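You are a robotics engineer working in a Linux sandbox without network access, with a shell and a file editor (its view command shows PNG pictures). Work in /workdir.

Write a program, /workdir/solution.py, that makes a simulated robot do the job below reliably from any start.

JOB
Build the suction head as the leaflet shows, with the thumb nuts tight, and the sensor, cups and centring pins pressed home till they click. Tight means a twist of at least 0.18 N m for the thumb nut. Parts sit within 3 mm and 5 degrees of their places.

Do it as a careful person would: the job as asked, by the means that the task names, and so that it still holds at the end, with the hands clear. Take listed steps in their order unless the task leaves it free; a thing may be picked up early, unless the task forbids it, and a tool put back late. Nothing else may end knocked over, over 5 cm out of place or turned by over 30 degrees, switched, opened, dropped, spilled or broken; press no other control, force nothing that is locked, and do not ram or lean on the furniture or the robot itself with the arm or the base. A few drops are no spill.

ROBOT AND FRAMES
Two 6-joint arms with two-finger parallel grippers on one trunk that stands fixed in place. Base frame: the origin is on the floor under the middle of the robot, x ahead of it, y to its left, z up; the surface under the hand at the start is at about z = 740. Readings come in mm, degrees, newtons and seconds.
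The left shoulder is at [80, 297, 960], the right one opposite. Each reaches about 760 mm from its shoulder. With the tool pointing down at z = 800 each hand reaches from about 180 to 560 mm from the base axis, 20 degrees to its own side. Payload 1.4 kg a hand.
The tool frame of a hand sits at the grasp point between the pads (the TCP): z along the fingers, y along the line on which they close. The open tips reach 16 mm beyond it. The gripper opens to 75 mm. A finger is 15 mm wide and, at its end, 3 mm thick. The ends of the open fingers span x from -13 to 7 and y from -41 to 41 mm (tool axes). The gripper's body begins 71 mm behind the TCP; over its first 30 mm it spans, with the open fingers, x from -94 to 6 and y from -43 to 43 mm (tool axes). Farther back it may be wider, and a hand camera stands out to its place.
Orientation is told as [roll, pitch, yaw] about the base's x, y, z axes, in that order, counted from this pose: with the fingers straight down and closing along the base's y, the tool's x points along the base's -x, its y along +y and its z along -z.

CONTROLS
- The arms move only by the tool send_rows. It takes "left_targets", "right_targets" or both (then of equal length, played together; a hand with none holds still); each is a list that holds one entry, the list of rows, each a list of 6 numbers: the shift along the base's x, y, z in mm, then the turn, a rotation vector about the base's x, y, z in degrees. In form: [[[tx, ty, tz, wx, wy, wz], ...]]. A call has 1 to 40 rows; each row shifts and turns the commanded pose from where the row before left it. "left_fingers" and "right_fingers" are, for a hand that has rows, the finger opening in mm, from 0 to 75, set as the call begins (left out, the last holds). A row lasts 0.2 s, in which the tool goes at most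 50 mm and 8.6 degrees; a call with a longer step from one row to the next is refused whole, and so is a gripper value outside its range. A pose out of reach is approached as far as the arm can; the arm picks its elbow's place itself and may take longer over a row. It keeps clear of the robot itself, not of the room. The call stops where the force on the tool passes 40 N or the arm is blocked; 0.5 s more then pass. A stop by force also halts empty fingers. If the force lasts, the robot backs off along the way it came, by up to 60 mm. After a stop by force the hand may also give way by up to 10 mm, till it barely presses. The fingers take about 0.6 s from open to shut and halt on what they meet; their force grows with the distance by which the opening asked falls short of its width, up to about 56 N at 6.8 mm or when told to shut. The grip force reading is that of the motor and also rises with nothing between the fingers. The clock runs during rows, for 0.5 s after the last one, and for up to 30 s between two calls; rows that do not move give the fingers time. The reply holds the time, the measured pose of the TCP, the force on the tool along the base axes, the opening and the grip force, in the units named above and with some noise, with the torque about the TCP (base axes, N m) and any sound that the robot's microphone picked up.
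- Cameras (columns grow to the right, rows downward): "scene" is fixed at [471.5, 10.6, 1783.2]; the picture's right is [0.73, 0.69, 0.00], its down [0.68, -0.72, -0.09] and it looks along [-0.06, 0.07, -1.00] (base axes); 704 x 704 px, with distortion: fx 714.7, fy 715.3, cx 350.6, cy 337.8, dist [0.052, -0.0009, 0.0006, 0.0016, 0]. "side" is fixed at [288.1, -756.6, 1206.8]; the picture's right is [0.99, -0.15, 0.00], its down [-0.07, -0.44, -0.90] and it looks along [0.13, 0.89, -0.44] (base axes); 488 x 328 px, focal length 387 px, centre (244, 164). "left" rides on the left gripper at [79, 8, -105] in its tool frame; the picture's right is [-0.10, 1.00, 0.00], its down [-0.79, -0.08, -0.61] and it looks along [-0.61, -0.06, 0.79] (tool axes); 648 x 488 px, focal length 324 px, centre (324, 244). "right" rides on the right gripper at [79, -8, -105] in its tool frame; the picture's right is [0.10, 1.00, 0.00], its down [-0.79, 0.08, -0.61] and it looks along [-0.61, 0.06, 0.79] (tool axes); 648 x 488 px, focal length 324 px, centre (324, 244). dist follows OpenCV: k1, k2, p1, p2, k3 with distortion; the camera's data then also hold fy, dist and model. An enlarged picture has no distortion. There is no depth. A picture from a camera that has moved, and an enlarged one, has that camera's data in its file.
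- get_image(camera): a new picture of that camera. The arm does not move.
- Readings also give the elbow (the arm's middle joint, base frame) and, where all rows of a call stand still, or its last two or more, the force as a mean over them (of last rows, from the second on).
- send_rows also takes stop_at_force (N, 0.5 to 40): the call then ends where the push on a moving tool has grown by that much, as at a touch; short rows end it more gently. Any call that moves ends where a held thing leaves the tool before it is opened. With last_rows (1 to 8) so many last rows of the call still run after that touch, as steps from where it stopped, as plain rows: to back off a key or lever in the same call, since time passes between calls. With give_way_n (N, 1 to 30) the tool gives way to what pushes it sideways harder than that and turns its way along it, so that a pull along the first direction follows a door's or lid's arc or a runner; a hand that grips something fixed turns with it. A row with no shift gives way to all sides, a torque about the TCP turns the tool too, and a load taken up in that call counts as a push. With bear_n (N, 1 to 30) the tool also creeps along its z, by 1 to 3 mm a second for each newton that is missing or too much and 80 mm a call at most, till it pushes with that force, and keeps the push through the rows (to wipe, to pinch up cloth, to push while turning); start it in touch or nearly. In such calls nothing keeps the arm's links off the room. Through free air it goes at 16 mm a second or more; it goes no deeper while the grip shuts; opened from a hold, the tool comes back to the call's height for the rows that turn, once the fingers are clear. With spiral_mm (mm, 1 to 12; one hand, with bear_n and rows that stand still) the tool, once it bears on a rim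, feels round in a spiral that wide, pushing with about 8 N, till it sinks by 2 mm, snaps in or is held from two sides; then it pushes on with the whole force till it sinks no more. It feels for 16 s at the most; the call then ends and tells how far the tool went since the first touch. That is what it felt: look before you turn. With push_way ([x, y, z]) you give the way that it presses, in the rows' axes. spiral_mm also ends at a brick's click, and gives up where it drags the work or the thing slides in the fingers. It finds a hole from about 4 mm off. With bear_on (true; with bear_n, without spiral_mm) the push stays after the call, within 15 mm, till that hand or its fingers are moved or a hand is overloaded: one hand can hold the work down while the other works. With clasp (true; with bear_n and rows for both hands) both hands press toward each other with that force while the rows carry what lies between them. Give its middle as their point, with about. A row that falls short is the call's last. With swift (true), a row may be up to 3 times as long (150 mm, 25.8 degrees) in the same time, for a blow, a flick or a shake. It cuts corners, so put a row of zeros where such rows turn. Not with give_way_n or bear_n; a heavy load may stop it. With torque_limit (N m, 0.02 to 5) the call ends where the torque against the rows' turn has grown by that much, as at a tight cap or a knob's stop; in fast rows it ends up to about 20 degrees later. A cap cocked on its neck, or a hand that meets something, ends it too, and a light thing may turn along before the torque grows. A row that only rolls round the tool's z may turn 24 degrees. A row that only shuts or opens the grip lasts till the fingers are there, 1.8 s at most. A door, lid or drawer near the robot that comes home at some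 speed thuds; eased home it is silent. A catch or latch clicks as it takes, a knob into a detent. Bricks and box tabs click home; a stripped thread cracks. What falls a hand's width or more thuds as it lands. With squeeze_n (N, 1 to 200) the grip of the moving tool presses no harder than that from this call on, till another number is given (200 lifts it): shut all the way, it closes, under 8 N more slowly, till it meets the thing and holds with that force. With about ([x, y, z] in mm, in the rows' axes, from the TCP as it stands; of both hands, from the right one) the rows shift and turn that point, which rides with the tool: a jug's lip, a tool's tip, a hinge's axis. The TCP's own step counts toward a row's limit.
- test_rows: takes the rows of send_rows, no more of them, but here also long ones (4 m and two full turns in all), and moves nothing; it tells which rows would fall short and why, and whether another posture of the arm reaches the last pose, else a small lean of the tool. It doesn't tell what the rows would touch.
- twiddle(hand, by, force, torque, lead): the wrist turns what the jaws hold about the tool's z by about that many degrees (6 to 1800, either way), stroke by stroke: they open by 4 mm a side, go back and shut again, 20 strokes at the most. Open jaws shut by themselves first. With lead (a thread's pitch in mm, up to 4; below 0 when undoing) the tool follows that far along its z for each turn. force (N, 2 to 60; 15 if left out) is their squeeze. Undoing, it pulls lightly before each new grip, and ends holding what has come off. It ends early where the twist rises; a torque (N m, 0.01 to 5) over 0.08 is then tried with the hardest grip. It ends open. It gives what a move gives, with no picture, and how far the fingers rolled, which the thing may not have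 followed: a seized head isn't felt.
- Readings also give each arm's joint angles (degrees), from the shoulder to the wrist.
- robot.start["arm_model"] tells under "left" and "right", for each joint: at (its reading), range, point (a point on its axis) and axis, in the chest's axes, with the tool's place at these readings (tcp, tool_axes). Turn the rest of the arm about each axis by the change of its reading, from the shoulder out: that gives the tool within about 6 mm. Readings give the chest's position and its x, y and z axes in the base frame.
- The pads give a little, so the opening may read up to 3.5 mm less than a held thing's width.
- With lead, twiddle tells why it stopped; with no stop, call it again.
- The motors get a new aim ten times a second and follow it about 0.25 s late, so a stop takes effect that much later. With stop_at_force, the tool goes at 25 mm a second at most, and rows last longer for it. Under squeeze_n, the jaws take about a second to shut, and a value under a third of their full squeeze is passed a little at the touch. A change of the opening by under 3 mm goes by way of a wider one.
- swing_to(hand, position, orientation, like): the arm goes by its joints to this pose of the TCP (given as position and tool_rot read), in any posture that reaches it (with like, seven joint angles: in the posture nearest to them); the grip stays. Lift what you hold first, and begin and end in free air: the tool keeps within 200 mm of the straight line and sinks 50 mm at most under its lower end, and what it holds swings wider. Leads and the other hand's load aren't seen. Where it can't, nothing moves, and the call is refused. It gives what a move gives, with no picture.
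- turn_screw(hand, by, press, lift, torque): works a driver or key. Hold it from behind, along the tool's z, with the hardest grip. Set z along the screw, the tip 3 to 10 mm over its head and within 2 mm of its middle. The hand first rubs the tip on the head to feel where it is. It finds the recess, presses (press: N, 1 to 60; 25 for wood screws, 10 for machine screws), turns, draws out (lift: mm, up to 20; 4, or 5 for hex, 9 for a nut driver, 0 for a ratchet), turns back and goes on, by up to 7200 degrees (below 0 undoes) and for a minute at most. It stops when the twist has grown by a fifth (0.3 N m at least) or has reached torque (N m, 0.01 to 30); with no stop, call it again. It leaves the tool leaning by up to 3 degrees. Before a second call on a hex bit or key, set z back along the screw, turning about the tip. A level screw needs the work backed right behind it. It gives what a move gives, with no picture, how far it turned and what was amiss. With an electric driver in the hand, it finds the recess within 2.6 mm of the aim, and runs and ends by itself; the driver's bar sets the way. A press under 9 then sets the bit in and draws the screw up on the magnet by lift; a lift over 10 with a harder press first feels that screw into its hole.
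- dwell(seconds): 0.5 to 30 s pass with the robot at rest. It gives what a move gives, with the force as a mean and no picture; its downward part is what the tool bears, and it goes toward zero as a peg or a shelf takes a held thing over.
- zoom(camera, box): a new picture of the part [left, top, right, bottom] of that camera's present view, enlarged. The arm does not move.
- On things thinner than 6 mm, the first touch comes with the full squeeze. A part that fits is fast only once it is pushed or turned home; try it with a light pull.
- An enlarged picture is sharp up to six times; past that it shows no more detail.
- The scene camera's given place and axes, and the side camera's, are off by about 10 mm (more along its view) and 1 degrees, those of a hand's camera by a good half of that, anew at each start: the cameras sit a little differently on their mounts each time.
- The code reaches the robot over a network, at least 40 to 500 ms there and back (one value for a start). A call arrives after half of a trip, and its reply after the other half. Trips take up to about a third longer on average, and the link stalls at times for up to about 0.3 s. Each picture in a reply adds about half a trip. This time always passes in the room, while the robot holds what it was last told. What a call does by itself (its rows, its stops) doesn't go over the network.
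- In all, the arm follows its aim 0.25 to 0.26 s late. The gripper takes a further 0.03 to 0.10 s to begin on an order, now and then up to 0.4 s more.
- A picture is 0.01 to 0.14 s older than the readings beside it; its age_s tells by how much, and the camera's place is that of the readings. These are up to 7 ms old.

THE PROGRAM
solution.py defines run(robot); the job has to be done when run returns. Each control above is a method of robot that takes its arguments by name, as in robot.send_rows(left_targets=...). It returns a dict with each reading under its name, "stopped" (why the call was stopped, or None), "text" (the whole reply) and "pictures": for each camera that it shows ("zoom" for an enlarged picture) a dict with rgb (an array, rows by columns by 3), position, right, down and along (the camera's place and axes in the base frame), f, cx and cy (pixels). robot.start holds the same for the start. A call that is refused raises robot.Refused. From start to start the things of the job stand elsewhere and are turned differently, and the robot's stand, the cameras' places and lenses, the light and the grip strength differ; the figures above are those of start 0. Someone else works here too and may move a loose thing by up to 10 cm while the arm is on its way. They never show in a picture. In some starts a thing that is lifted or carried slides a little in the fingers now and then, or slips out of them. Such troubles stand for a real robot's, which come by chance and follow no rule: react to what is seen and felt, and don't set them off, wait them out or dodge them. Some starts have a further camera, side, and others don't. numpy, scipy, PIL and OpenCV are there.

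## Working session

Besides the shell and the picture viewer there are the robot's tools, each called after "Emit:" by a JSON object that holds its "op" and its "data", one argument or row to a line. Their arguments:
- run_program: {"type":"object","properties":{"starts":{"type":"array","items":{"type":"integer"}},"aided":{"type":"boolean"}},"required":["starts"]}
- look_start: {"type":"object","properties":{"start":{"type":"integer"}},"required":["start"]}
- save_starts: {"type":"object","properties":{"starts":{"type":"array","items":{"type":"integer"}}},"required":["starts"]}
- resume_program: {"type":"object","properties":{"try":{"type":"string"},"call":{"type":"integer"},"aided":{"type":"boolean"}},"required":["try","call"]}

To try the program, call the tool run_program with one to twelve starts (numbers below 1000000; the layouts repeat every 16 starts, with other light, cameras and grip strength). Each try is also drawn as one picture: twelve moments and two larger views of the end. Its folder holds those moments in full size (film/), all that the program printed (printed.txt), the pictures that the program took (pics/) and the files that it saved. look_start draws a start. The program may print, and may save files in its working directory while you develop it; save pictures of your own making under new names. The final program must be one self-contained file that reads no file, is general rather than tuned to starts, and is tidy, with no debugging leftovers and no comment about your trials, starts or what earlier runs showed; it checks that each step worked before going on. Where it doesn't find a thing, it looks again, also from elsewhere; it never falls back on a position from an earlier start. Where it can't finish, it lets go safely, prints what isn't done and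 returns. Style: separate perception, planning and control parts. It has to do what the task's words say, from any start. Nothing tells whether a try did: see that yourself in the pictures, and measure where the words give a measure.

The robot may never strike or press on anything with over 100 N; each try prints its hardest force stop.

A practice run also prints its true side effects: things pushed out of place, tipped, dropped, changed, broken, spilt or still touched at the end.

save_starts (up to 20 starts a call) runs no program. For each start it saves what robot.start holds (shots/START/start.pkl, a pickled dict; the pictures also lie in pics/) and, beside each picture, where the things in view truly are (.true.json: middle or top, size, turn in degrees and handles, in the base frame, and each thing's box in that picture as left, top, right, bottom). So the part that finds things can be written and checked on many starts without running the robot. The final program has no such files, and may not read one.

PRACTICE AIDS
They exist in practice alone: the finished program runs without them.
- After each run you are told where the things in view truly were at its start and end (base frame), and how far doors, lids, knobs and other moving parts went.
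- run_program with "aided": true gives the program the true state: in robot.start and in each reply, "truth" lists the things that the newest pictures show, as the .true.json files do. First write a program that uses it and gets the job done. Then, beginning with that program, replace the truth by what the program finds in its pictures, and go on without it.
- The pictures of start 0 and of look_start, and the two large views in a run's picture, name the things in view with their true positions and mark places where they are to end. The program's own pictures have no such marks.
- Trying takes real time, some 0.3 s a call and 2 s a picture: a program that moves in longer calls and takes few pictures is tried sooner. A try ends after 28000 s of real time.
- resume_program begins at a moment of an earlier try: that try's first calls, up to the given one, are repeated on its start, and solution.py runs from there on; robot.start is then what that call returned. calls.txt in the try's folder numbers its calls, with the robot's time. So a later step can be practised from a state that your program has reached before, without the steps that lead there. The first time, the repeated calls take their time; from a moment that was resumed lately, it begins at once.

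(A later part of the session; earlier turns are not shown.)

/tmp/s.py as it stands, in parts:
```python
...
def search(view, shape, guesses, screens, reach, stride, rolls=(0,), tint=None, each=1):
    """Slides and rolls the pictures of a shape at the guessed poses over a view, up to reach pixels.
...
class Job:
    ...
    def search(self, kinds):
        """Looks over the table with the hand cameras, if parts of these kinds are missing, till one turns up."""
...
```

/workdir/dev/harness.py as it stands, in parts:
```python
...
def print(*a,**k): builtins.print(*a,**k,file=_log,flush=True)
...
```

Emit:
{"op": "run_program", "data": {
  "starts": [128,130,132,133,134,135,136,138,139,140,142,143]
}}

```text
start 128: the program ran to its end; ended at 2206 s after 1081 calls; force stops 0; side effects: none; picture: runs/024_start128/film.png
truly, at the start (base frame, mm): suction head frame middle [410.0, 55.0, 785.0], turned 75.0 degrees; vacuum block middle [566.0, -177.0, 766.0], turned 88.0 degrees; spacer sleeve middle [525.0, 411.0, 762.0], turned -169.0 degrees; spacer sleeve middle [258.0, 249.0, 762.0], turned 111.0 degrees; spacer sleeve middle [475.0, 250.0, 762.0], turned 10.0 degrees; spacer sleeve middle [242.0, 287.0, 762.0], turned -161.0 degrees; cup rail middle [252.0, 70.0, 756.0], turned -82.0 degrees; cup rail middle [561.0, 93.0, 756.0], turned 86.0 degrees; tray sensor middle [495.0, -210.0, 793.0], turned 90.0 degrees; thumb nut middle [416.0, 445.0, 748.0], turned -91.0 degrees; thumb nut middle [350.0, 358.0, 760.0], turned 170.0 degrees; thumb nut middle [220.0, 336.0, 748.0], turned -50.0 degrees; thumb nut middle [466.0, 411.0, 748.0], turned -88.0 degrees; suction cup middle [421.0, -256.0, 754.0], turned -15.0 degrees; suction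 cup middle [315.0, -251.0, 754.0], turned 164.0 degrees; suction cup middle [259.0, -98.0, 754.0], turned 109.0 degrees
truly, at the end (base frame, mm): suction head frame middle [407.0, 57.0, 785.0], turned 76.0 degrees; vacuum block middle [401.0, 30.0, 774.0], turned 75.0 degrees; spacer sleeve middle [330.0, -27.0, 776.0], turned 158.0 degrees; spacer sleeve middle [437.0, -54.0, 776.0], turned 60.0 degrees; spacer sleeve middle [486.0, 140.0, 776.0], turned 4.0 degrees; spacer sleeve middle [379.0, 167.0, 776.0], turned 113.0 degrees; cup rail middle [355.0, 71.0, 815.0], turned 76.0 degrees; cup rail middle [461.0, 42.0, 815.0], turned 76.0 degrees; tray sensor middle [417.0, 93.0, 795.0], turned 135.0 degrees; thumb nut middle [485.0, 140.0, 823.0], turned -78.0 degrees; thumb nut middle [379.0, 167.0, 823.0], turned 79.0 degrees; thumb nut middle [329.0, -27.0, 823.0], turned -136.0 degrees; thumb nut middle [436.0, -54.0, 823.0], turned 162.0 degrees; suction cup middle [448.0, -11.0, 837.0], turned 23.0 degrees; suction cup middle [355.0, 71.0, 837.0], turned -176.0 degrees; suction cup middle [475.0, 96.0, 837.0], turned 166.0 degrees
cpu 465 calls 1081
END 20 of 20, t 2204.8 troubles 0

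start 130: the program ran to its end; ended at 2598 s after 1122 calls; force stops 0; side effects: none; picture: runs/024_start130/film.png
truly, at the start (base frame, mm): suction head frame middle [479.0, 15.0, 785.0], turned -90.0 degrees; vacuum block middle [598.0, -297.0, 772.0], turned 94.0 degrees; spacer sleeve middle [593.0, 316.0, 762.0], turned -145.0 degrees; spacer sleeve middle [278.0, 180.0, 762.0], turned -135.0 degrees; spacer sleeve middle [384.0, 340.0, 762.0], turned -90.0 degrees; spacer sleeve middle [587.0, 142.0, 762.0], turned 55.0 degrees; cup rail middle [297.0, -48.0, 756.0], turned -84.0 degrees; cup rail middle [594.0, -27.0, 756.0], turned 84.0 degrees; tray sensor middle [551.0, -301.0, 793.0], turned 92.0 degrees; thumb nut middle [492.0, 326.0, 748.0], turned -100.0 degrees; thumb nut middle [267.0, 314.0, 748.0], turned 141.0 degrees; thumb nut middle [542.0, 265.0, 760.0], turned 180.0 degrees; thumb nut middle [266.0, 103.0, 748.0], turned 94.0 degrees; suction cup middle [372.0, -405.0, 754.0], turned -73.0 degrees; suction cup middle [562.0, -367.0, 754.0], turned -21.0 degrees; suction cup middle [485.0, -321.0, 766.0], turned 144.0 degrees
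truly, at the end (base frame, mm): suction head frame middle [478.0, 15.0, 785.0], turned -92.0 degrees; vacuum block middle [479.0, 43.0, 774.0], turned 88.0 degrees; spacer sleeve middle [536.0, 113.0, 776.0], turned -108.0 degrees; spacer sleeve middle [530.0, -86.0, 776.0], turned 162.0 degrees; spacer sleeve middle [426.0, 116.0, 776.0], turned 134.0 degrees; spacer sleeve middle [420.0, -83.0, 776.0], turned 58.0 degrees; cup rail middle [424.0, 16.0, 815.0], turned -92.0 degrees; cup rail middle [533.0, 13.0, 815.0], turned 88.0 degrees; tray sensor middle [477.0, -23.0, 795.0], turned 117.0 degrees; thumb nut middle [536.0, 113.0, 823.0], turned -48.0 degrees; thumb nut middle [420.0, -84.0, 823.0], turned 146.0 degrees; thumb nut middle [426.0, 116.0, 823.0], turned -158.0 degrees; thumb nut middle [530.0, -87.0, 823.0], turned 98.0 degrees; suction cup middle [533.0, 13.0, 837.0], turned -20.0 degrees; suction cup middle [532.0, -42.0, 837.0], turned 20.0 degrees; suction cup middle [425.0, 71.0, 837.0], turned -166.0 degrees
  doubt thumb nut 1025
  doubt suction cup 1029
cpu 496 calls 1122
END 20 of 20, t 2594.1 troubles 0

start 132: the program ran to its end; ended at 2571 s after 1102 calls; force stops 0; side effects: none; picture: runs/024_start132/film.png
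truly, at the start (base frame, mm): suction head frame middle [420.0, 158.0, 785.0], turned -97.0 degrees; vacuum block middle [484.0, -12.0, 769.0], turned -31.0 degrees; spacer sleeve middle [469.0, 370.0, 774.0], turned -123.0 degrees; spacer sleeve middle [595.0, 350.0, 762.0], turned 53.0 degrees; spacer sleeve middle [397.0, 470.0, 748.0], turned 0.0 degrees; spacer sleeve middle [506.0, 473.0, 748.0], turned 180.0 degrees; cup rail middle [283.0, 138.0, 756.0], turned -96.0 degrees; cup rail middle [540.0, 140.0, 756.0], turned 92.0 degrees; tray sensor middle [525.0, -124.0, 793.0], turned 95.0 degrees; thumb nut middle [581.0, 437.0, 748.0], turned -84.0 degrees; thumb nut middle [589.0, 129.0, 748.0], turned -7.0 degrees; thumb nut middle [239.0, 474.0, 748.0], turned 64.0 degrees; thumb nut middle [546.0, 484.0, 748.0], turned -75.0 degrees; suction cup middle [215.0, 147.0, 754.0], turned 28.0 degrees; suction cup middle [266.0, -52.0, 754.0], turned -75.0 degrees; suction cup middle [387.0, 7.0, 754.0], turned -158.0 degrees
truly, at the end (base frame, mm): suction head frame middle [417.0, 157.0, 785.0], turned -101.0 degrees; vacuum block middle [423.0, 184.0, 774.0], turned -101.0 degrees; spacer sleeve middle [383.0, 265.0, 776.0], turned -141.0 degrees; spacer sleeve middle [491.0, 244.0, 776.0], turned 54.0 degrees; spacer sleeve middle [452.0, 48.0, 776.0], turned -110.0 degrees; spacer sleeve middle [344.0, 70.0, 776.0], turned -25.0 degrees; cup rail middle [363.0, 167.0, 815.0], turned -101.0 degrees; cup rail middle [472.0, 145.0, 815.0], turned 79.0 degrees; tray sensor middle [410.0, 119.0, 795.0], turned 124.0 degrees; thumb nut middle [383.0, 265.0, 823.0], turned -42.0 degrees; thumb nut middle [344.0, 69.0, 823.0], turned 78.0 degrees;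 thumb nut middle [491.0, 244.0, 823.0], turned -46.0 degrees; thumb nut middle [452.0, 48.0, 823.0], turned -57.0 degrees; suction cup middle [363.0, 167.0, 837.0], turned -126.0 degrees; suction cup middle [374.0, 221.0, 837.0], turned -31.0 degrees; suction cup middle [482.0, 199.0, 837.0], turned -2.0 degrees
TROUBLE 162 Astray('the spacer sleeve is not where it was')
TROUBLE 290 Lost('the part has left the fingers')
TROUBLE 590 Lost('the part has left the fingers')
cpu 590 calls 1102
END 20 of 20, t 2567.5 troubles 3

start 133: the program ran to its end; ended at 2200 s after 1060 calls; force stops 0; side effects: none; picture: runs/024_start133/film.png
truly, at the start (base frame, mm): suction head frame middle [456.0, 63.0, 785.0], turned -92.0 degrees; vacuum block middle [586.0, -290.0, 760.0], turned -140.0 degrees; spacer sleeve middle [632.0, 338.0, 748.0], turned 89.0 degrees; spacer sleeve middle [572.0, 223.0, 762.0], turned -47.0 degrees; spacer sleeve middle [405.0, 299.0, 774.0], turned -151.0 degrees; spacer sleeve middle [505.0, 412.0, 762.0], turned 8.0 degrees; cup rail middle [340.0, 67.0, 756.0], turned -92.0 degrees; cup rail middle [606.0, 78.0, 756.0], turned -94.0 degrees; tray sensor middle [545.0, -210.0, 793.0], turned 90.0 degrees; thumb nut middle [570.0, 397.0, 751.0], turned 6.0 degrees; thumb nut middle [342.0, 452.0, 748.0], turned -66.0 degrees; thumb nut middle [332.0, 284.0, 760.0], turned -145.0 degrees; thumb nut middle [422.0, 430.0, 748.0], turned -157.0 degrees; suction cup middle [525.0, -270.0, 754.0], turned 76.0 degrees; suction cup middle [611.0, -77.0, 754.0], turned -115.0 degrees; suction cup middle [291.0, -106.0, 754.0], turned -98.0 degrees
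truly, at the end (base frame, mm): suction head frame middle [456.0, 64.0, 785.0], turned -93.0 degrees; vacuum block middle [458.0, 92.0, 774.0], turned -93.0 degrees; spacer sleeve middle [407.0, 167.0, 776.0], turned -86.0 degrees; spacer sleeve middle [505.0, -40.0, 776.0], turned -118.0 degrees; spacer sleeve middle [395.0, -33.0, 776.0], turned -140.0 degrees; spacer sleeve middle [517.0, 160.0, 776.0], turned -18.0 degrees; cup rail middle [401.0, 66.0, 815.0], turned -94.0 degrees; cup rail middle [511.0, 60.0, 815.0], turned -94.0 degrees; tray sensor middle [454.0, 26.0, 795.0], turned 121.0 degrees; thumb nut middle [407.0, 167.0, 823.0], turned -25.0 degrees; thumb nut middle [395.0, -33.0, 823.0], turned -57.0 degrees; thumb nut middle [505.0, -39.0, 823.0], turned -108.0 degrees; thumb nut middle [517.0, 160.0, 823.0], turned -150.0 degrees; suction cup middle [397.0, 12.0, 837.0], turned 96.0 degrees; suction cup middle [511.0, 60.0, 837.0], turned -94.0 degrees; suction cup middle [515.0, 115.0, 837.0], turned -56.0 degrees
cpu 511 calls 1060
END 20 of 20, t 2198.6 troubles 0

start 134: the program ran to its end; ended at 2548 s after 1116 calls; force stops 0; side effects: none; picture: runs/024_start134/film.png
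truly, at the start (base frame, mm): suction head frame middle [507.0, 4.0, 785.0], turned -89.0 degrees; vacuum block middle [682.0, -233.0, 760.0], turned -103.0 degrees; spacer sleeve middle [644.0, 194.0, 774.0], turned 178.0 degrees; spacer sleeve middle [622.0, 146.0, 762.0], turned -168.0 degrees; spacer sleeve middle [336.0, 247.0, 762.0], turned -137.0 degrees; spacer sleeve middle [389.0, 310.0, 762.0], turned 92.0 degrees; cup rail middle [360.0, 11.0, 756.0], turned -84.0 degrees; cup rail middle [631.0, -66.0, 756.0], turned -93.0 degrees; tray sensor middle [576.0, -335.0, 793.0], turned 89.0 degrees; thumb nut middle [407.0, 240.0, 760.0], turned 35.0 degrees; thumb nut middle [339.0, 194.0, 748.0], turned -123.0 degrees; thumb nut middle [560.0, 321.0, 748.0], turned -70.0 degrees; thumb nut middle [620.0, 267.0, 760.0], turned 156.0 degrees; suction cup middle [355.0, -339.0, 766.0], turned -151.0 degrees; suction cup middle [468.0, -180.0, 754.0], turned 151.0 degrees; suction cup middle [518.0, -306.0, 766.0], turned 90.0 degrees
truly, at the end (base frame, mm): suction head frame middle [504.0, 5.0, 785.0], turned -92.0 degrees; vacuum block middle [505.0, 32.0, 774.0], turned -91.0 degrees; spacer sleeve middle [562.0, 103.0, 776.0], turned -101.0 degrees; spacer sleeve middle [447.0, -94.0, 776.0], turned 115.0 degrees; spacer sleeve middle [557.0, -97.0, 776.0], turned -169.0 degrees; spacer sleeve middle [452.0, 105.0, 776.0], turned -15.0 degrees; cup rail middle [450.0, 6.0, 815.0], turned -92.0 degrees; cup rail middle [559.0, 4.0, 815.0], turned -92.0 degrees; tray sensor middle [503.0, -33.0, 795.0], turned 108.0 degrees; thumb nut middle [557.0, -97.0, 823.0], turned 52.0 degrees; thumb nut middle [447.0, -94.0, 823.0], turned -67.0 degrees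; thumb nut middle [452.0, 106.0, 823.0], turned 5.0 degrees; thumb nut middle [562.0, 103.0, 823.0], turned 131.0 degrees; suction cup middle [558.0, -51.0, 837.0], turned -108.0 degrees; suction cup middle [450.0, 6.0, 837.0], turned 167.0 degrees; suction cup middle [559.0, 4.0, 837.0], turned 117.0 degrees
TROUBLE 336 Astray('the fingers did not get the thumb nut')
cpu 474 calls 1116
END 20 of 20, t 2544.0 troubles 1

start 135: the program ran to its end; ended at 2570 s after 1220 calls; force stops 0; side effects: none; picture: runs/024_start135/film.png
truly, at the start (base frame, mm): suction head frame middle [500.0, -75.0, 785.0], turned -90.0 degrees; vacuum block middle [418.0, -237.0, 768.0], turned 131.0 degrees; spacer sleeve middle [418.0, 92.0, 762.0], turned 46.0 degrees; spacer sleeve middle [659.0, 112.0, 762.0], turned 99.0 degrees; spacer sleeve middle [454.0, 313.0, 748.0], turned 171.0 degrees; spacer sleeve middle [314.0, 222.0, 762.0], turned 164.0 degrees; cup rail middle [371.0, -17.0, 756.0], turned -89.0 degrees; cup rail middle [665.0, -57.0, 756.0], turned 95.0 degrees; tray sensor middle [595.0, -360.0, 793.0], turned 90.0 degrees; thumb nut middle [322.0, 89.0, 748.0], turned 156.0 degrees; thumb nut middle [528.0, 128.0, 748.0], turned -24.0 degrees; thumb nut middle [586.0, 81.0, 748.0], turned -144.0 degrees; thumb nut middle [695.0, 248.0, 751.0], turned 33.0 degrees; suction cup middle [363.0, -445.0, 754.0], turned -136.0 degrees; suction cup middle [573.0, -237.0, 754.0], turned -159.0 degrees; suction cup middle [348.0, -336.0, 755.0], turned -135.0 degrees
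truly, at the end (base frame, mm): suction head frame middle [501.0, -74.0, 785.0], turned -91.0 degrees; vacuum block middle [502.0, -46.0, 774.0], turned 89.0 degrees; spacer sleeve middle [556.0, -174.0, 776.0], turned 77.0 degrees; spacer sleeve middle [557.0, 26.0, 776.0], turned 47.0 degrees; spacer sleeve middle [446.0, -173.0, 776.0], turned 123.0 degrees; cup rail middle [557.0, -73.0, 815.0], turned -91.0 degrees; cup rail middle [447.0, -73.0, 815.0], turned 89.0 degrees; tray sensor middle [501.0, -112.0, 795.0], turned 129.0 degrees; thumb nut middle [445.0, -173.0, 823.0], turned 151.0 degrees; thumb nut middle [555.0, -174.0, 823.0], turned 49.0 degrees; thumb nut middle [557.0, 26.0, 823.0], turned -107.0 degrees; thumb nut middle [447.0, 27.0, 823.0], turned 62.0 degrees; suction cup middle [446.0, -128.0, 837.0], turned -88.0 degrees; suction cup middle [558.0, -18.0, 837.0], turned 157.0 degrees; suction cup middle [447.0, -73.0, 837.0], turned -101.0 degrees; suction cup middle [557.0, -73.0, 837.0], turned 161.0 degrees
TROUBLE 37 Astray('the vacuum block is not where it was')
TROUBLE 56 Lost('the part has left the fingers')
cpu 594 calls 1220
END 20 of 20, t 2568.8 troubles 2

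start 136: the program ran to its end; ended at 2352 s after 1121 calls; force stops 0; side effects: none; picture: runs/024_start136/film.png
truly, at the start (base frame, mm): suction head frame middle [439.0, 30.0, 785.0], turned -94.0 degrees; vacuum block middle [454.0, -319.0, 767.0], turned 73.0 degrees; spacer sleeve middle [584.0, 161.0, 762.0], turned 140.0 degrees; spacer sleeve middle [526.0, 288.0, 774.0], turned -46.0 degrees; spacer sleeve middle [302.0, 204.0, 762.0], turned -29.0 degrees; spacer sleeve middle [626.0, 275.0, 762.0], turned 10.0 degrees; cup rail middle [277.0, 54.0, 756.0], turned 92.0 degrees; cup rail middle [582.0, -12.0, 756.0], turned -74.0 degrees; tray sensor middle [545.0, -260.0, 793.0], turned 90.0 degrees; thumb nut middle [619.0, 235.0, 748.0], turned 25.0 degrees; thumb nut middle [439.0, 201.0, 748.0], turned 41.0 degrees; thumb nut middle [321.0, 280.0, 760.0], turned 148.0 degrees; thumb nut middle [349.0, 392.0, 748.0], turned 93.0 degrees; suction cup middle [283.0, -177.0, 754.0], turned 92.0 degrees; suction cup middle [609.0, -328.0, 754.0], turned 17.0 degrees; suction cup middle [266.0, -267.0, 754.0], turned -165.0 degrees
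truly, at the end (base frame, mm): suction head frame middle [437.0, 33.0, 785.0], turned -96.0 degrees; vacuum block middle [440.0, 61.0, 774.0], turned -96.0 degrees; spacer sleeve middle [372.0, -61.0, 776.0], turned 103.0 degrees; spacer sleeve middle [393.0, 138.0, 776.0], turned -112.0 degrees; spacer sleeve middle [482.0, -72.0, 776.0], turned -69.0 degrees; spacer sleeve middle [503.0, 126.0, 776.0], turned -23.0 degrees; cup rail middle [382.0, 39.0, 815.0], turned 84.0 degrees; cup rail middle [492.0, 27.0, 815.0], turned -96.0 degrees; tray sensor middle [433.0, -5.0, 795.0], turned 127.0 degrees; thumb nut middle [372.0, -61.0, 823.0], turned 53.0 degrees; thumb nut middle [393.0, 138.0, 823.0], turned 32.0 degrees; thumb nut middle [481.0, -72.0, 823.0], turned 176.0 degrees; thumb nut middle [503.0, 127.0, 823.0], turned 61.0 degrees; suction cup middle [376.0, -16.0, 837.0], turned 132.0 degrees; suction cup middle [486.0, -27.0, 837.0], turned 57.0 degrees; suction cup middle [388.0, 94.0, 837.0], turned -17.0 degrees
  doubt thumb nut 848
cpu 502 calls 1121
END 20 of 20, t 2350.4 troubles 0

start 138: the program ran to its end; ended at 2523 s after 1146 calls; force stops 0; side effects: none; picture: runs/024_start138/film.png
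truly, at the start (base frame, mm): suction head frame middle [447.0, 79.0, 785.0], turned -95.0 degrees; vacuum block middle [541.0, -114.0, 772.0], turned -172.0 degrees; spacer sleeve middle [450.0, 435.0, 762.0], turned 2.0 degrees; spacer sleeve middle [279.0, 151.0, 762.0], turned 64.0 degrees; spacer sleeve middle [571.0, 348.0, 774.0], turned 46.0 degrees; spacer sleeve middle [626.0, 294.0, 762.0], turned 45.0 degrees; cup rail middle [330.0, 94.0, 756.0], turned -88.0 degrees; cup rail middle [569.0, 42.0, 756.0], turned -85.0 degrees; tray sensor middle [545.0, -210.0, 793.0], turned 90.0 degrees; thumb nut middle [264.0, 55.0, 748.0], turned -87.0 degrees; thumb nut middle [563.0, 411.0, 748.0], turned 144.0 degrees; thumb nut middle [351.0, 290.0, 760.0], turned 40.0 degrees; thumb nut middle [534.0, 244.0, 748.0], turned -128.0 degrees; suction cup middle [378.0, -279.0, 754.0], turned -112.0 degrees; suction cup middle [635.0, -107.0, 754.0], turned 116.0 degrees; suction cup middle [518.0, -271.0, 754.0], turned -109.0 degrees
truly, at the end (base frame, mm): suction head frame middle [448.0, 80.0, 785.0], turned -95.0 degrees; vacuum block middle [450.0, 108.0, 774.0], turned -96.0 degrees; spacer sleeve middle [403.0, 185.0, 776.0], turned 53.0 degrees; spacer sleeve middle [384.0, -14.0, 776.0], turned 37.0 degrees; spacer sleeve middle [493.0, -24.0, 776.0], turned -84.0 degrees; spacer sleeve middle [512.0, 175.0, 776.0], turned -2.0 degrees; cup rail middle [394.0, 86.0, 815.0], turned -95.0 degrees; cup rail middle [503.0, 75.0, 815.0], turned -95.0 degrees; tray sensor middle [444.0, 42.0, 795.0], turned 124.0 degrees; thumb nut middle [493.0, -25.0, 823.0], turned -105.0 degrees; thumb nut middle [384.0, -14.0, 823.0], turned 73.0 degrees; thumb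 nut middle [512.0, 175.0, 823.0], turned 128.0 degrees; thumb nut middle [402.0, 185.0, 823.0], turned 168.0 degrees; suction cup middle [399.0, 140.0, 837.0], turned -61.0 degrees; suction cup middle [503.0, 75.0, 837.0], turned 170.0 degrees; suction cup middle [394.0, 86.0, 837.0], turned -64.0 degrees
cpu 465 calls 1146
END 20 of 20, t 2520.2 troubles 0

start 139: the program ran to its end; ended at 3233 s after 1327 calls; force stops 0; side effects: none; picture: runs/024_start139/film.png
truly, at the start (base frame, mm): suction head frame middle [522.0, 46.0, 785.0], turned -90.0 degrees; vacuum block middle [416.0, -311.0, 766.0], turned 173.0 degrees; spacer sleeve middle [596.0, 365.0, 748.0], turned -14.0 degrees; spacer sleeve middle [343.0, 322.0, 762.0], turned 143.0 degrees; spacer sleeve middle [457.0, 335.0, 774.0], turned -4.0 degrees; spacer sleeve middle [647.0, 366.0, 762.0], turned 129.0 degrees; cup rail middle [372.0, 29.0, 756.0], turned -92.0 degrees; cup rail middle [659.0, 26.0, 756.0], turned -103.0 degrees; tray sensor middle [595.0, -260.0, 793.0], turned 90.0 degrees; thumb nut middle [498.0, 178.0, 755.0], turned -161.0 degrees; thumb nut middle [319.0, 273.0, 748.0], turned 118.0 degrees; thumb nut middle [448.0, 177.0, 755.0], turned -85.0 degrees; thumb nut middle [670.0, 290.0, 748.0], turned -129.0 degrees; suction cup middle [467.0, -186.0, 766.0], turned -136.0 degrees; suction cup middle [557.0, -281.0, 766.0], turned 17.0 degrees; suction cup middle [675.0, -118.0, 754.0], turned -97.0 degrees
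truly, at the end (base frame, mm): suction head frame middle [518.0, 47.0, 785.0], turned -88.0 degrees; vacuum block middle [518.0, 75.0, 774.0], turned -88.0 degrees; spacer sleeve middle [578.0, -51.0, 776.0], turned -90.0 degrees; spacer sleeve middle [459.0, 145.0, 776.0], turned 103.0 degrees; spacer sleeve middle [570.0, 149.0, 776.0], turned 0.0 degrees; spacer sleeve middle [467.0, -56.0, 776.0], turned 146.0 degrees; cup rail middle [574.0, 49.0, 815.0], turned -88.0 degrees; cup rail middle [464.0, 46.0, 815.0], turned 92.0 degrees; tray sensor middle [520.0, 9.0, 795.0], turned 117.0 degrees; thumb nut middle [577.0, -51.0, 823.0], turned -140.0 degrees; thumb nut middle [569.0, 149.0, 823.0], turned -162.0 degrees; thumb nut middle [467.0, -55.0, 823.0], turned 22.0 degrees; thumb nut middle [459.0, 145.0, 823.0], turned -49.0 degrees; suction cup middle [466.0, -9.0, 837.0], turned -107.0 degrees; suction cup middle [576.0, -6.0, 837.0], turned 50.0 degrees; suction cup middle [574.0, 49.0, 837.0], turned -86.0 degrees
TROUBLE 116 Astray('the spacer sleeve is not where it was')
TROUBLE 131 Astray('the spacer sleeve is not where it was')
cpu 727 calls 1327
END 20 of 20, t 3226.9 troubles 2

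start 140: the program ran to its end; ended at 2468 s after 1090 calls; force stops 0; side effects: none; picture: runs/024_start140/film.png
truly, at the start (base frame, mm): suction head frame middle [399.0, 61.0, 785.0], turned -78.0 degrees; vacuum block middle [527.0, -276.0, 766.0], turned -65.0 degrees; spacer sleeve middle [342.0, 223.0, 762.0], turned -14.0 degrees; spacer sleeve middle [570.0, 288.0, 762.0], turned 88.0 degrees; spacer sleeve middle [410.0, 236.0, 748.0], turned 0.0 degrees; spacer sleeve middle [215.0, 180.0, 762.0], turned 150.0 degrees; cup rail middle [267.0, 107.0, 756.0], turned 93.0 degrees; cup rail middle [530.0, 75.0, 756.0], turned -90.0 degrees; tray sensor middle [495.0, -210.0, 793.0], turned 90.0 degrees; thumb nut middle [610.0, 325.0, 748.0], turned 73.0 degrees; thumb nut middle [582.0, 154.0, 748.0], turned 70.0 degrees; thumb nut middle [582.0, 417.0, 748.0], turned 50.0 degrees; thumb nut middle [527.0, 420.0, 748.0], turned 139.0 degrees; suction cup middle [227.0, -94.0, 754.0], turned 17.0 degrees; suction cup middle [582.0, -247.0, 754.0], turned 171.0 degrees; suction cup middle [402.0, -283.0, 754.0], turned -42.0 degrees
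truly, at the end (base frame, mm): suction head frame middle [401.0, 63.0, 785.0], turned -79.0 degrees; vacuum block middle [395.0, 90.0, 774.0], turned 101.0 degrees; spacer sleeve middle [436.0, 171.0, 776.0], turned -10.0 degrees; spacer sleeve middle [474.0, -26.0, 776.0], turned 36.0 degrees; spacer sleeve middle [366.0, -46.0, 776.0], turned 134.0 degrees; spacer sleeve middle [327.0, 151.0, 776.0], turned 101.0 degrees; cup rail middle [347.0, 52.0, 815.0], turned 101.0 degrees; cup rail middle [455.0, 73.0, 815.0], turned -79.0 degrees; tray sensor middle [408.0, 25.0, 795.0], turned 125.0 degrees; thumb nut middle [365.0, -46.0, 823.0], turned 74.0 degrees; thumb nut middle [473.0, -25.0, 823.0], turned 115.0 degrees; thumb nut middle [328.0, 150.0, 823.0], turned 71.0 degrees; thumb nut middle [436.0, 171.0, 823.0], turned 78.0 degrees; suction cup middle [357.0, -2.0, 837.0], turned -63.0 degrees; suction cup middle [465.0, 19.0, 837.0], turned -162.0 degrees; suction cup middle [455.0, 73.0, 837.0], turned 3.0 degrees
cpu 502 calls 1090
END 20 of 20, t 2465.5 troubles 0

start 142: the program ran to its end; ended at 2199 s after 1065 calls; force stops 0; side effects: none; picture: runs/024_start142/film.png
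truly, at the start (base frame, mm): suction head frame middle [477.0, 125.0, 785.0], turned -88.0 degrees; vacuum block middle [538.0, -246.0, 768.0], turned -82.0 degrees; spacer sleeve middle [641.0, 272.0, 762.0], turned -109.0 degrees; spacer sleeve middle [348.0, 387.0, 774.0], turned -172.0 degrees; spacer sleeve middle [531.0, 456.0, 762.0], turned 177.0 degrees; spacer sleeve middle [341.0, 478.0, 762.0], turned 74.0 degrees; cup rail middle [320.0, 159.0, 756.0], turned -74.0 degrees; cup rail middle [608.0, 79.0, 756.0], turned -89.0 degrees; tray sensor middle [587.0, -195.0, 793.0], turned 95.0 degrees; thumb nut middle [443.0, 279.0, 748.0], turned -100.0 degrees; thumb nut middle [323.0, 304.0, 752.0], turned -172.0 degrees; thumb nut middle [592.0, 282.0, 748.0], turned 94.0 degrees; thumb nut middle [415.0, 460.0, 752.0], turned -178.0 degrees; suction cup middle [460.0, -277.0, 752.0], turned 102.0 degrees; suction cup middle [404.0, -38.0, 754.0], turned -40.0 degrees; suction cup middle [656.0, -188.0, 754.0], turned 41.0 degrees
truly, at the end (base frame, mm): suction head frame middle [476.0, 126.0, 785.0], turned -89.0 degrees; vacuum block middle [476.0, 154.0, 774.0], turned -90.0 degrees; spacer sleeve middle [532.0, 27.0, 776.0], turned -134.0 degrees; spacer sleeve middle [421.0, 26.0, 776.0], turned 112.0 degrees; spacer sleeve middle [530.0, 227.0, 776.0], turned 138.0 degrees; spacer sleeve middle [420.0, 226.0, 776.0], turned -15.0 degrees; cup rail middle [421.0, 126.0, 815.0], turned -90.0 degrees; cup rail middle [531.0, 126.0, 815.0], turned -90.0 degrees; tray sensor middle [476.0, 88.0, 795.0], turned 123.0 degrees; thumb nut middle [420.0, 226.0, 823.0], turned -119.0 degrees; thumb nut middle [532.0, 27.0, 823.0], turned -62.0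 degrees; thumb nut middle [530.0, 227.0, 823.0], turned -150.0 degrees; thumb nut middle [422.0, 26.0, 823.0], turned 179.0 degrees; suction cup middle [422.0, 71.0, 837.0], turned -41.0 degrees; suction cup middle [421.0, 181.0, 837.0], turned 61.0 degrees; suction cup middle [531.0, 71.0, 837.0], turned 41.0 degrees
TROUBLE 142 Astray('the frame is not where it was')
cpu 476 calls 1065
END 20 of 20, t 2197.6 troubles 1

start 143: the program ran to its end; ended at 2254 s after 1075 calls; force stops 0; side effects: none; picture: runs/024_start143/film.png
truly, at the start (base frame, mm): suction head frame middle [375.0, 55.0, 785.0], turned -89.0 degrees; vacuum block middle [489.0, -85.0, 767.0], turned 94.0 degrees; spacer sleeve middle [516.0, 419.0, 762.0], turned 62.0 degrees; spacer sleeve middle [223.0, 371.0, 762.0], turned -155.0 degrees; spacer sleeve middle [570.0, 191.0, 762.0], turned 15.0 degrees; spacer sleeve middle [362.0, 386.0, 774.0], turned 26.0 degrees; cup rail middle [266.0, 112.0, 756.0], turned -90.0 degrees; cup rail middle [495.0, 102.0, 756.0], turned 81.0 degrees; tray sensor middle [495.0, -210.0, 793.0], turned 90.0 degrees; thumb nut middle [239.0, 281.0, 748.0], turned -112.0 degrees; thumb nut middle [403.0, 229.0, 748.0], turned 59.0 degrees; thumb nut middle [520.0, 371.0, 760.0], turned -166.0 degrees; thumb nut middle [344.0, 319.0, 760.0], turned 14.0 degrees; suction cup middle [404.0, -91.0, 752.0], turned -159.0 degrees; suction cup middle [442.0, -160.0, 766.0], turned -68.0 degrees; suction cup middle [483.0, -286.0, 754.0], turned 104.0 degrees
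truly, at the end (base frame, mm): suction head frame middle [374.0, 53.0, 785.0], turned -96.0 degrees; vacuum block middle [377.0, 80.0, 774.0], turned 84.0 degrees; spacer sleeve middle [308.0, -41.0, 776.0], turned 10.0 degrees; spacer sleeve middle [438.0, 146.0, 776.0], turned -119.0 degrees; spacer sleeve middle [418.0, -52.0, 776.0], turned 6.0 degrees; spacer sleeve middle [329.0, 158.0, 776.0], turned -116.0 degrees; cup rail middle [319.0, 59.0, 815.0], turned -96.0 degrees; cup rail middle [428.0, 47.0, 815.0], turned 84.0 degrees; tray sensor middle [370.0, 15.0, 795.0], turned 105.0 degrees; thumb nut middle [329.0, 158.0, 823.0], turned -102.0 degrees; thumb nut middle [308.0, -41.0, 823.0], turned 38.0 degrees; thumb nut middle [418.0, -52.0, 823.0], turned 129.0 degrees; thumb nut middle [439.0, 147.0, 823.0], turned -87.0 degrees; suction cup middle [434.0, 102.0, 837.0], turned 15.0 degrees; suction cup middle [422.0, -8.0, 837.0], turned -54.0 degrees; suction cup middle [325.0, 114.0, 837.0], turned 156.0 degrees
cpu 479 calls 1075
END 20 of 20, t 2252.7 troubles 0
```

```bash
cd /workdir; for r in runs/024_start*; do echo -n "$r: "; python3 - $r <<'E'
import sys,re
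L=[l.strip() for l in open(sys.argv[1]+'/log.txt') if l.startswith('SEAT')]
from collections import defaultdict
d=defaultdict(list)
for l in L:
    m=re.match(r'SEAT (.*?) (-?\d+\.\d) (True|False) ?(.*) (\d+)$',l)
    if m and m[3]=='True': d[m[1].split()[-1]].append(m[2]+('s' if 'snap' in m[4] else '')+('!' if re.search('crack|thud|pop',m[4]) else ''))
print(' | '.join(k+' '+' '.join(v) for k,v in d.items()))
E
done; grep -h -o "heard: [a-z ,]*" runs/024_start*/log.txt | sort | uniq -c
```

```text
runs/024_start128: block 0.3 | sensor 0.5s | sleeve 0.6 0.8 0.2 0.7 | rail 1.1 0.1 | nut 2.1 0.1 -0.3 0.7 | cup -0.3s -0.4s -0.4s -0.2s -0.1s 0.0s | pin 0.3s -0.8s
runs/024_start130: sensor 0.7s | block 0.5 | sleeve 0.1 0.6 0.7 0.3 | rail 0.6 0.7 | nut 0.5 0.9 0.7 -0.2 | cup -0.1s -0.2s -0.1s -0.1s -0.2s -0.2s | pin -0.3s -0.2s
runs/024_start132: block -0.2 | sensor 0.2s | sleeve 0.6 0.4 0.5 0.2 | rail 0.8 -0.5 | nut -0.8 0.7 0.1 1.3 | cup 0.0s 0.0s 0.1s -0.2s -0.1s 0.3s | pin -0.4s -1.0s
runs/024_start133: block 0.5 | sensor 0.6s | sleeve 0.6 0.8 0.6 0.8 | rail 1.2 0.4 | nut 1.2 0.4 0.9 -0.2 | cup -0.2s -0.1s 0.0s 0.3s -0.2s -0.2s | pin -0.1s 0.1s
runs/024_start134: block -0.2 | sensor 0.1s | sleeve 0.9 0.2 0.5 0.7 | rail 0.7 0.4 | nut 1.0 0.7 1.1 0.2 | cup -0.3s 0.1s -0.3s -0.0s 0.0s -0.1s | pin 0.2s -0.4s
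runs/024_start135: block 0.2 | sensor 0.6s | sleeve 0.1 0.2 0.8 0.5 | rail 0.5 0.7 | nut 0.6 0.8 0.1 -0.2 | cup -0.4s -0.2s -0.1s -0.3s -0.1s -0.4s | pin -0.2s -0.3s
runs/024_start136: block 0.5 | sensor 0.7s | sleeve 0.8 0.6 0.6 0.7 | rail 0.6 0.4 | nut -0.1 0.2 -1.4 0.2 | cup -0.2s -0.2s -0.2s -0.2s 0.1s -0.2s | pin -0.6s -0.3s
runs/024_start138: block 0.4 | sensor 1.1s | sleeve 0.1 0.3 1.1 0.3 | rail 0.7 0.1 | nut 1.0 0.3 -0.0 0.8 | cup -0.2s -0.1s -0.1s -0.2s -0.2s -0.0s | pin -0.5s -0.5s
runs/024_start139: block 0.1 | sensor 0.3s | sleeve 0.5 0.6 0.4 0.7 | rail 0.3 0.5 | nut 0.7 0.1 -0.1 0.7 | cup -0.2s -0.1s -0.1s -0.2s -0.1s -0.1s | pin -0.2s -0.9s
runs/024_start140: block 0.8 | sensor 0.8s | sleeve 0.1 0.6 -0.1 0.8 | rail 0.6 0.6 | nut -0.4 0.1 0.3 0.3 | cup -0.2s -0.2s -0.6s -0.1s -0.2s -0.1s | pin -0.7s -0.3s
runs/024_start142: block 0.4 | sensor 0.5s | sleeve 0.7 0.2 0.8 -0.1 | rail 1.1 0.4 | nut 1.2s 1.6 1.3 0.2 | cup 0.3s -0.2s -0.3s -0.1s -0.2s -0.1s | pin 0.3s -0.4s
runs/024_start143: block 0.3 | sensor 1.0s | sleeve 0.2 0.5 1.1 0.8 | rail 1.7 -0.2 | nut 0.4 0.6 -0.2s -1.0s | cup 0.1s -1.0s -0.1s -0.1s -0.2s -0.6s | pin -0.5s 0.1s
    108 heard: snap
```

```bash
cd /workdir; cat src/o_nuts.py; cat src/n_skills.py; grep -A1 -h " tighten" runs/024_start128/log.txt | cut -c1-150 | head -40
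```

```text
# ======================================================================================
# Control: the thumb nuts
# ======================================================================================

PITCH = 1.25


def swivel(arm, axis, degrees, rise, press=0.0, pace=44.0, **options):
    """Turns the tool clockwise about an upright axis while it rises so far. Tells whether the rows ran."""
    step = np.r_[rise * Z, -degrees * Z]
    tools = np.array([nudged(arm.tool, share * step, axis) for share in np.linspace(0, 1, int(abs(degrees) / 3) + 2)])
    return arm.follow(arm.joints(pose(-press * Z) @ tools[1:]), pace, **options)


class Threading(Fitting):
    """Starts a held nut on its stud."""

    def takes(self):
        """Slides the nut down to the thread, turns it there, and tries it with a light pull."""
        if not super().takes():
            return False
        arm, axis, thread = self.arm, self.home()[:3, 3], self.seat.depth - 7.5
        if self.height() > thread + 2.5:
            arm.move(self.joints_at(thread), 5, free=False)
        degrees = arm.planner.room_to_turn(arm.hand, axis, self.part)
        swivel(arm, axis, degrees, 0, 3.0, 30, free=False)
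        print('  turned', degrees, (self.misses() - self.seat.depth * Z).round(2).tolist(), arm.sounds)  # DEV
        if self.height() < thread + 2.5 and self.holds():
            return True
        arm.rise(4, 8)
        swivel(arm, axis, -degrees, 0)
        return False

    def push_home(self):
        """The rest of the way is not pushed but turned."""


class Screwing:
    """Runs a nut that has caught on its stud down, stroke by stroke, and tightens it.

    The strokes are made with a light squeeze, so that the pads slip before the frame turns.
    """

    SQUEEZE, OPENING = 15, 39.0
    STALL, TWIST = 0.25, 0.75

    def __init__(self, arm, seat, first, degrees):
        self.arm, self.world, self.seat, self.nut, self.degrees = arm, arm.world, seat, seat.part, degrees
        self.grip = shifted(first, -self.axis())

    def axis(self):
        return self.world.pose(self.nut)[:3, 3]

    def height(self):
        return self.nut.local[2, 3] - self.seat.local[2, 3]

    def look(self):
        self.arm.relax()
        self.world.calibration.frame_disturbed(1.0, 0.5)
        height = inspect(self.arm, self.seat)
        if height is None:
            raise Astray("the thumb nut does not show on its stud")
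        self.nut.local = shifted(self.seat.local, max(height, 0) * Z)

    def take_hold(self, squeeze):
        """Shuts the fingers on the nut. Gives the point of its axis between them, in the tool frame."""
        if not 21 < self.arm.grip(squeeze) < 28:
            raise Astray("the fingers did not get the thumb nut")
        return apply(inverse(self.arm.tool), self.axis() + 13 * Z) * (1, 0, 1)

    def let_go(self):
        self.arm.ease()
        self.arm.release(self.OPENING)

    def turned(self):
        """How far the tool is from the beginning of a stroke, clockwise."""
        return wrap(heading(self.grip[:3, 1]) - heading(self.arm.tool[:3, 1]) - 90) + 90

    def swing_back(self):
        first, turned = shifted(self.grip, self.axis()), self.turned()
        self.arm.follow(self.arm.joints(np.array([nudged(first, np.r_[0, 0, 0, -degrees * Z], self.axis())
                                                  for degrees in np.linspace(turned, 0, int(abs(turned) / 3) + 2)])))

    def stroke(self, press):
        """Turns the nut once, and comes back. Gives how far it went, and whether it stalled."""
        centre, begun = self.take_hold(self.SQUEEZE), self.turned()
        ran = swivel(self.arm, apply(self.arm.tool, centre), self.degrees, -PITCH * self.degrees / 360, press,
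                     free=False, torque_limit=self.STALL)
        degrees, stalled = self.turned() - begun, not ran or np.abs(self.arm.aim - self.arm.q)[4:].max() > 1.4
        print(' stroke', round(degrees), ran, ((self.arm.aim - self.arm.q) * 10).round(), round(self.height(), 2), self.arm.sounds, self.arm.body.readings['time_s'])  # DEV
        self.let_go()
        self.nut.local = shifted(self.nut.local, -min(PITCH * degrees / 360, self.height()) * Z)
        self.swing_back()
        return degrees, stalled

    def tighten(self):
        """Leans on the nut with a twist well over what is asked. Tells whether it bore that twice."""
        centre, borne = self.take_hold(FULL_SQUEEZE), 0
        for _ in range(6):
            before = self.turned()
            self.arm.set_aim(self.arm.bearing(centre, 0 * Z, -self.TWIST * Z))
            borne = borne + 1 if self.turned() - before < 2.0 else 0
            print(' tighten', round(self.turned() - before, 2), ((self.arm.aim - self.arm.q) * 10).round(), self.arm.body.readings[self.arm.hand + '_ft_torque'], self.arm.sounds)  # DEV
            if borne == 2:
                break
        self.let_go()
        return borne == 2

    def run(self):
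        """Turns the nut till it is tight. It watches whether the nut comes down as it should."""
        self.arm.move(self.arm.joints(shifted(self.grip, self.axis())), 12)
        seen, since, idle = self.height(), 0, 0
        while idle < 5:
            degrees, stalled = self.stroke(1.5 if idle or self.height() > 6.5 else 0)
            since += degrees
            if stalled or since > 500 or self.height() < 0.1:
                self.look()
                if self.height() < (3.2 if stalled else 0.3):
                    if self.tighten():
                        return
                    self.swing_back()
                idle = 0 if seen - self.height() > 0.5 else idle + 1
                seen, since = min(seen, self.height()), 0
        raise Trouble("the thumb nut does not go down")
# ======================================================================================
# Control: setting a held part on its seat
# ======================================================================================

class Astray(Trouble):
    """Something is not where it was seen."""


class Fitting:
    """The work of one arm at one seat, with the part in its fingers."""

    HOVER, GAP = 14.0, 5.0
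    SLIP = spread_of([2.0, 0.5, 2.0], [2, 6, 2])
    CREEP = spread_of([0.15, 0.1, 0.15], 0.3)

    def __init__(self, arm, seat, part):
        self.arm, self.world, self.seat, self.part = arm, arm.world, seat, part

    def home(self):
        """The pose that the part is to have."""
        return alike(self.part.kind, self.world.pose(self.seat.base) @ self.seat.local, self.world.pose(self.part))

    def joints_at(self, height):
        """The joints with which the part is so high over its seat."""
        return self.arm.joints(shifted(self.home(), height * Z) @ inverse(self.part.local))

    def tip(self):
        """The middle of the points at which the part meets its mate, in the tool frame."""
        return apply(self.part.local, self.seat.points.mean(0))

    def misses(self):
        """How far each of those points is from its place."""
        return apply(self.world.pose(self.part), self.seat.points) - apply(self.home(), self.seat.points)

    def aside(self):
        return np.linalg.norm(self.misses()[:, :2], axis=1).max()

    def height(self):
        return self.misses()[:, 2].max()

    def look(self, slack):
        """Finds the mate and the held part in one picture."""
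        eye, world, base = self.arm.eye, self.world, self.seat.base
        eye.look(apply(self.arm.tool, self.tip()) + 6 * Z, 32 + np.ptp(self.seat.points) / 2)
        if not eye.learn_from_frame():
            raise Astray("the frame is not where it was")
        if base is not world.frame and not eye.sight(base, spread_of([0.4, 0.4, 0.1], 0.1)):
            raise Astray("the %s is not where it was" % base.kind.name)
        pivots = [nudged(self.part.local, np.r_[0, 0, 0, degrees * Y], 6 * Z) for degrees in range(-48, 49, 8)]
        seen = eye.sight(self.part, slack) or eye.sight(self.part, 9 * self.SLIP, pivots)
        overlay(eye, [self.part, world.frame, base], 'seat')  # DEV
        if not seen:
            raise Trouble("the %s does not show in the fingers" % self.part.kind.name)
        print('  misses', self.misses().round(2).tolist(), 'tilt', round(angle(self.world.pose(self.part)[:3, 2], self.home()[:3, 2]), 1))  # DEV

    def approach(self, tool):
        """Brings the part over its seat. Tells whether it still sits in the fingers as it did."""
        self.arm.travel(self.arm.joints(shifted(tool, (self.seat.depth + self.HOVER) * Z)))
        before = max(self.part.local @ self.part.kind.turns(360), key=lambda T: self.arm.tool[2] @ T[:, 2])
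        self.part.local = before
        self.look(self.SLIP)
        slip = step_between(before, self.part.local, 6 * Z)
        return np.linalg.norm(slip[:3]) < 6 and angle(before[:3, 2], self.part.local[:3, 2]) < 7

    def aim_at_mouth(self, offset):
        """Aims the part at the mouth of its mate from just above, and dips it in."""
        arm, mouth = self.arm, self.seat.depth
        clear = self.misses()[:, 2].min() - mouth
        if not self.GAP - 2 < clear < self.GAP + 4:
            arm.dip(self.tip(), clear - self.GAP - 0.5)
        goals = apply(self.home(), self.seat.points) + (mouth - 0.3) * Z + offset * (1, 1, 0)
        off = arm.trim(apply(self.part.local, self.seat.points), goals, unit(arm.levers(self.tip())[:3, 1]), 0.55, 6)
        arm.dip(self.tip(), self.height() - mouth + 2.5)
        print('  dipped', round(off, 2), (self.misses() - mouth * Z).round(2).tolist())  # DEV

    def on_mate(self):
        """Looks whether the part is past the mouth of its mate, though it may have slid in the fingers."""
        self.world.calibration.frame_disturbed(0.4, 0.2)
        self.look(self.SLIP / 4)
        return self.clicked() or self.height() < self.seat.depth - 3.5 and self.aside() < 3.5

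    def takes(self):
        """Pushes the part on from the mouth. Tells whether it goes."""
        mouth = self.seat.depth
        self.arm.move(self.joints_at(mouth - 7), 5, free=False)
        print('  pushed', (self.misses() - mouth * Z).round(2).tolist())  # DEV
        if self.height() > mouth - 4:
            self.wiggle(1.5, 1.0)
            print('  wiggled', (self.misses() - mouth * Z).round(2).tolist())  # DEV
        elif len(self.seat.points) == 1 and self.aside() < 3:
            return True
        if self.on_mate():
            return True
        if abs(self.height() - mouth) < 3.5 and self.aside() < 4:
            highest = self.seat.points[self.misses()[:, 2].argmax()]
            self.world.touches(self.part, highest, self.home()[2, 3] + mouth - 0.3)
        return False

    def enter(self):
        """Gets the part's underside past the mouth of its mate. If it misses, it aims a little aside."""
        arm, hover = self.arm, self.seat.depth + self.GAP + 2
        toward = unit((arm.eye.camera()[:3, 3] - self.home()[:3, 3]) * (1, 1, 0)) * (1 + 0.6 * self.seat.failures)
        for offset in (0 * Z, 0 * Z, toward, -toward, 0.7 * np.cross(toward, Z), 0.7 * np.cross(Z, toward)):
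            arm.move(self.joints_at(hover), 8)
            self.look(self.CREEP)
            self.aim_at_mouth(offset)
            if self.takes():
                return
            arm.ease()
            arm.rise(max(hover - self.misses()[:, 2].min(), 2), 8)
            arm.relax()
        arm.planner.avoid(arm.hand, arm.tool)
        self.seat.failures = (self.seat.failures + 1) % 3
        raise Trouble("the %s does not go onto its seat" % self.part.kind.name)

    def wiggle(self, force, sideways):
        """Bears on the part while pushing it to and fro in several directions."""
        arm, twist = self.arm, 0.1 * sideways * np.ptp(self.seat.points) / 200
        pushes = [(side * sideways * turn(yaw * Z) @ X - force * Z, side * sense * twist * Z)
                  for yaw, sense in ((0, 1), (90, -1), (45, -1), (135, 1)) for side in (1, 1, -1, -1)]
        arm.set_aim(*[arm.bearing(self.tip(), *push) for push in pushes], arm.bearing(self.tip(), -force * Z))

    def slide_home(self):
        """Lowers the part along its mate as far as it goes easily, in short steps while it may catch."""
        catches = 0
        while self.height() > 1.0 and catches < (1 if self.seat.snap else 5) and not self.clicked():
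            before = self.height()
            goal = max(before - (8 if before > self.seat.depth - 22 or catches else 45), -2.5)
            self.arm.move(self.joints_at(goal), 12, free=False)
            print('  slid', self.misses().round(1).tolist(), self.arm.sounds)  # DEV
            if self.height() > max(1.0, before - 0.45 * (before - goal)):
                catches += 1
                if not self.seat.snap:
                    self.wiggle(0.6 + 0.4 * catches, 1.0 + 0.3 * catches)
                    print('  wiggled', self.misses().round(1).tolist())  # DEV
                    if catches in (2, 4) and not self.on_mate() and self.height() > 1.0:
                        self.arm.ease()
                        self.arm.rise(self.seat.depth + self.GAP - self.misses()[:, 2].min(), 10)
                        raise Trouble("the %s sits askew" % self.part.kind.name)

    def clicked(self):
        """Whether the part was heard to snap in, and not to pop out again."""
        return self.seat.snap and max(map(self.arm.sounds.rfind, ("snap", "click"))) > self.arm.sounds.rfind("pop")

    def press(self):
        """Presses the part down till it clicks."""
        for force in (6, 11, 17, 24):
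            if not self.clicked() and self.aside() < 5:
                self.arm.set_aim(self.arm.bearing(self.tip(), -force * Z, q=self.joints_at(max(self.height() - 5, 0))))
                print('  pressed', force, self.misses().round(1).tolist(), self.arm.body.readings[self.arm.hand + '_wrist_force'], self.arm.sounds)  # DEV

    def holds(self):
        """Tries the part with a light pull."""
        low = self.height()
        self.arm.move(self.joints_at(low + 7), 5, free=False)
        print('  pulled', round(self.height() - low, 2), self.arm.sounds, self.arm.body.readings[self.arm.hand + '_wrist_force'])  # DEV
        return self.height() < low + 3.5

    def push_home(self):
        """Takes the part all the way down. One that should click and does not may be fast already."""
        self.seat.pushes += 1
        self.slide_home()
        if self.seat.snap:
            self.press()
            self.seat.fast = self.clicked() or self.height() < 2 and self.holds()
            if not self.seat.fast:
                self.slide_home()
                self.press()
                self.seat.fast = self.clicked()

    def engaged(self):
        """Whether the part may be on its mate."""
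        return self.clicked() or (self.height() < self.seat.depth + (-2.5 if self.arm.held_width else 30)
                                  and self.aside() < 8)

    def let_go(self, opening):
        """Leaves the part where it is."""
        self.arm.set_aim(self.arm.q)
        self.world.hand_over(self.part, "frame")
        self.seat.part = self.part
        self.world.calibration.frame_disturbed(1.0, 0.5)
        self.arm.release(opening)


def inspect(arm, seat):
    """Looks for the part on a seat from where the arm is. Gives how high it sits; None if it isn't there."""
    world, kind, part = arm.world, seat.kind, seat.part
    home = alike(kind, seat.base.local @ seat.local, part.local)
    height = float(np.clip(part.local[2, 3] - home[2, 3], 0, seat.depth))
    arm.eye.look(apply(world.pose(world.frame) @ home, kind.shape.middle) + height * Z, kind.shape.radius + 15)
    if not arm.eye.learn_from_frame([part]):
        raise Astray("the frame is not where it was")
    part.local, part.doubt = shifted(home, height * Z), spread_of([0.5, 0.5, 1.5 + height / 2], [1.5, 1.5, 0.5])
    seen = arm.eye.sight(part, 0 * part.doubt, [shifted(home, up * Z) for up in np.arange(0, seat.depth, 4)])
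    overlay(arm.eye, [part, world.frame], 'done')  # DEV
    heights = apply(part.local, kind.shape.middle + seat.points) - apply(home, kind.shape.middle + seat.points)
    print('  inspect', seen, heights.round(2).tolist(), 'tilt', round(angle(part.local[:3, 2], home[:3, 2]), 1))  # DEV
    return heights[:, 2].max() if seen else None
 tighten 2.18 [-5. -0.  0.  4. -5. 25.] [0.11, -0.34, 0.35] 
 tighten 1.6 [-7.  0.  0.  4. -5. 29.] [0.11, -0.39, 0.4] 
 tighten 1.4 [-7.  0. -0.  4. -5. 31.] [0.11, -0.41, 0.45] 
   go [-11.  17.   2.  23.  -3. -11.] [-14. -75. -44.  39.  -9. -15.] [-0.7 -1.3 -1.3]
--
 tighten 1.75 [-4. -0.  1.  3.  2. 30.] [-0.39, 0.25, 0.32] 
 tighten 0.87 [-6. -0.  1.  3.  2. 37.] [-0.5, 0.3, 0.36] 
   go [ -7.  -7.  19. -13.   0.  -7.] [ -9. -80. -50.  36.  10. -36.] [ 0.1 -0.7 -0.4]
--
 tighten 2.96 [  5.   0.  -1.   3.  -5. -16.] [-0.01, 0.56, 0.06] 
 tighten 2.58 [  6.   0.   0.   1.  -6. -18.] [-0.07, 0.57, 0.04] 
 tighten 2.32 [  7.  -0.   0.  -0.  -6. -20.] [-0.07, 0.69, 0.04] 
 tighten 2.42 [  6.  -0.   0.  -0.  -5. -20.] [0.03, 0.66, 0.08] 
 tighten 2.42 [  6.  -0.   1.  -1.  -5. -19.] [0.01, 0.67, 0.1] 
 tighten 2.39 [  6.   1.  -1.   2.  -5. -20.] [0.08, 0.63, 0.08] 
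   go [  6. -12.  10. -16.   9.  10.] [ 10. -80.  51. -45.  28.  30.] [ 0.2 -0.2  0.2]
--
 tighten 1.98 [  4.  -0.  -1.   3.  -2. -26.] [-0.01, 0.26, 0.28] 
 tighten 1.44 [  6.  -1.   1.  -1.  -3. -29.] [-0.02, 0.36, 0.41] 
   go [-12.  14.  -4.  22.  -2.   2.] [-13. -79. -44.  25. -11. -17.] [-0.6  0.8 -0.6]
--
 tighten 3.48 [  4.  -1.   2.   2.   4. -11.] [-0.11, 0.01, 0.15] 
 tighten 2.21 [  6.   0.  -1.   3.   4. -22.] [-0.04, 0.08, 0.33] 
 tighten 2.0 [  6.  -0.  -0.   2.   3. -24.] [-0.04, 0.08, 0.32] 
 tighten 1.81 [  6.   1.  -2.   3.   3. -26.] [0.0, 0.08, 0.37] 
   go [-15.  24. -26.  42.  -3.   1.] [-16. -88. -39.  39.   2. -15.] [-0.5  1.4 -0.6]
```

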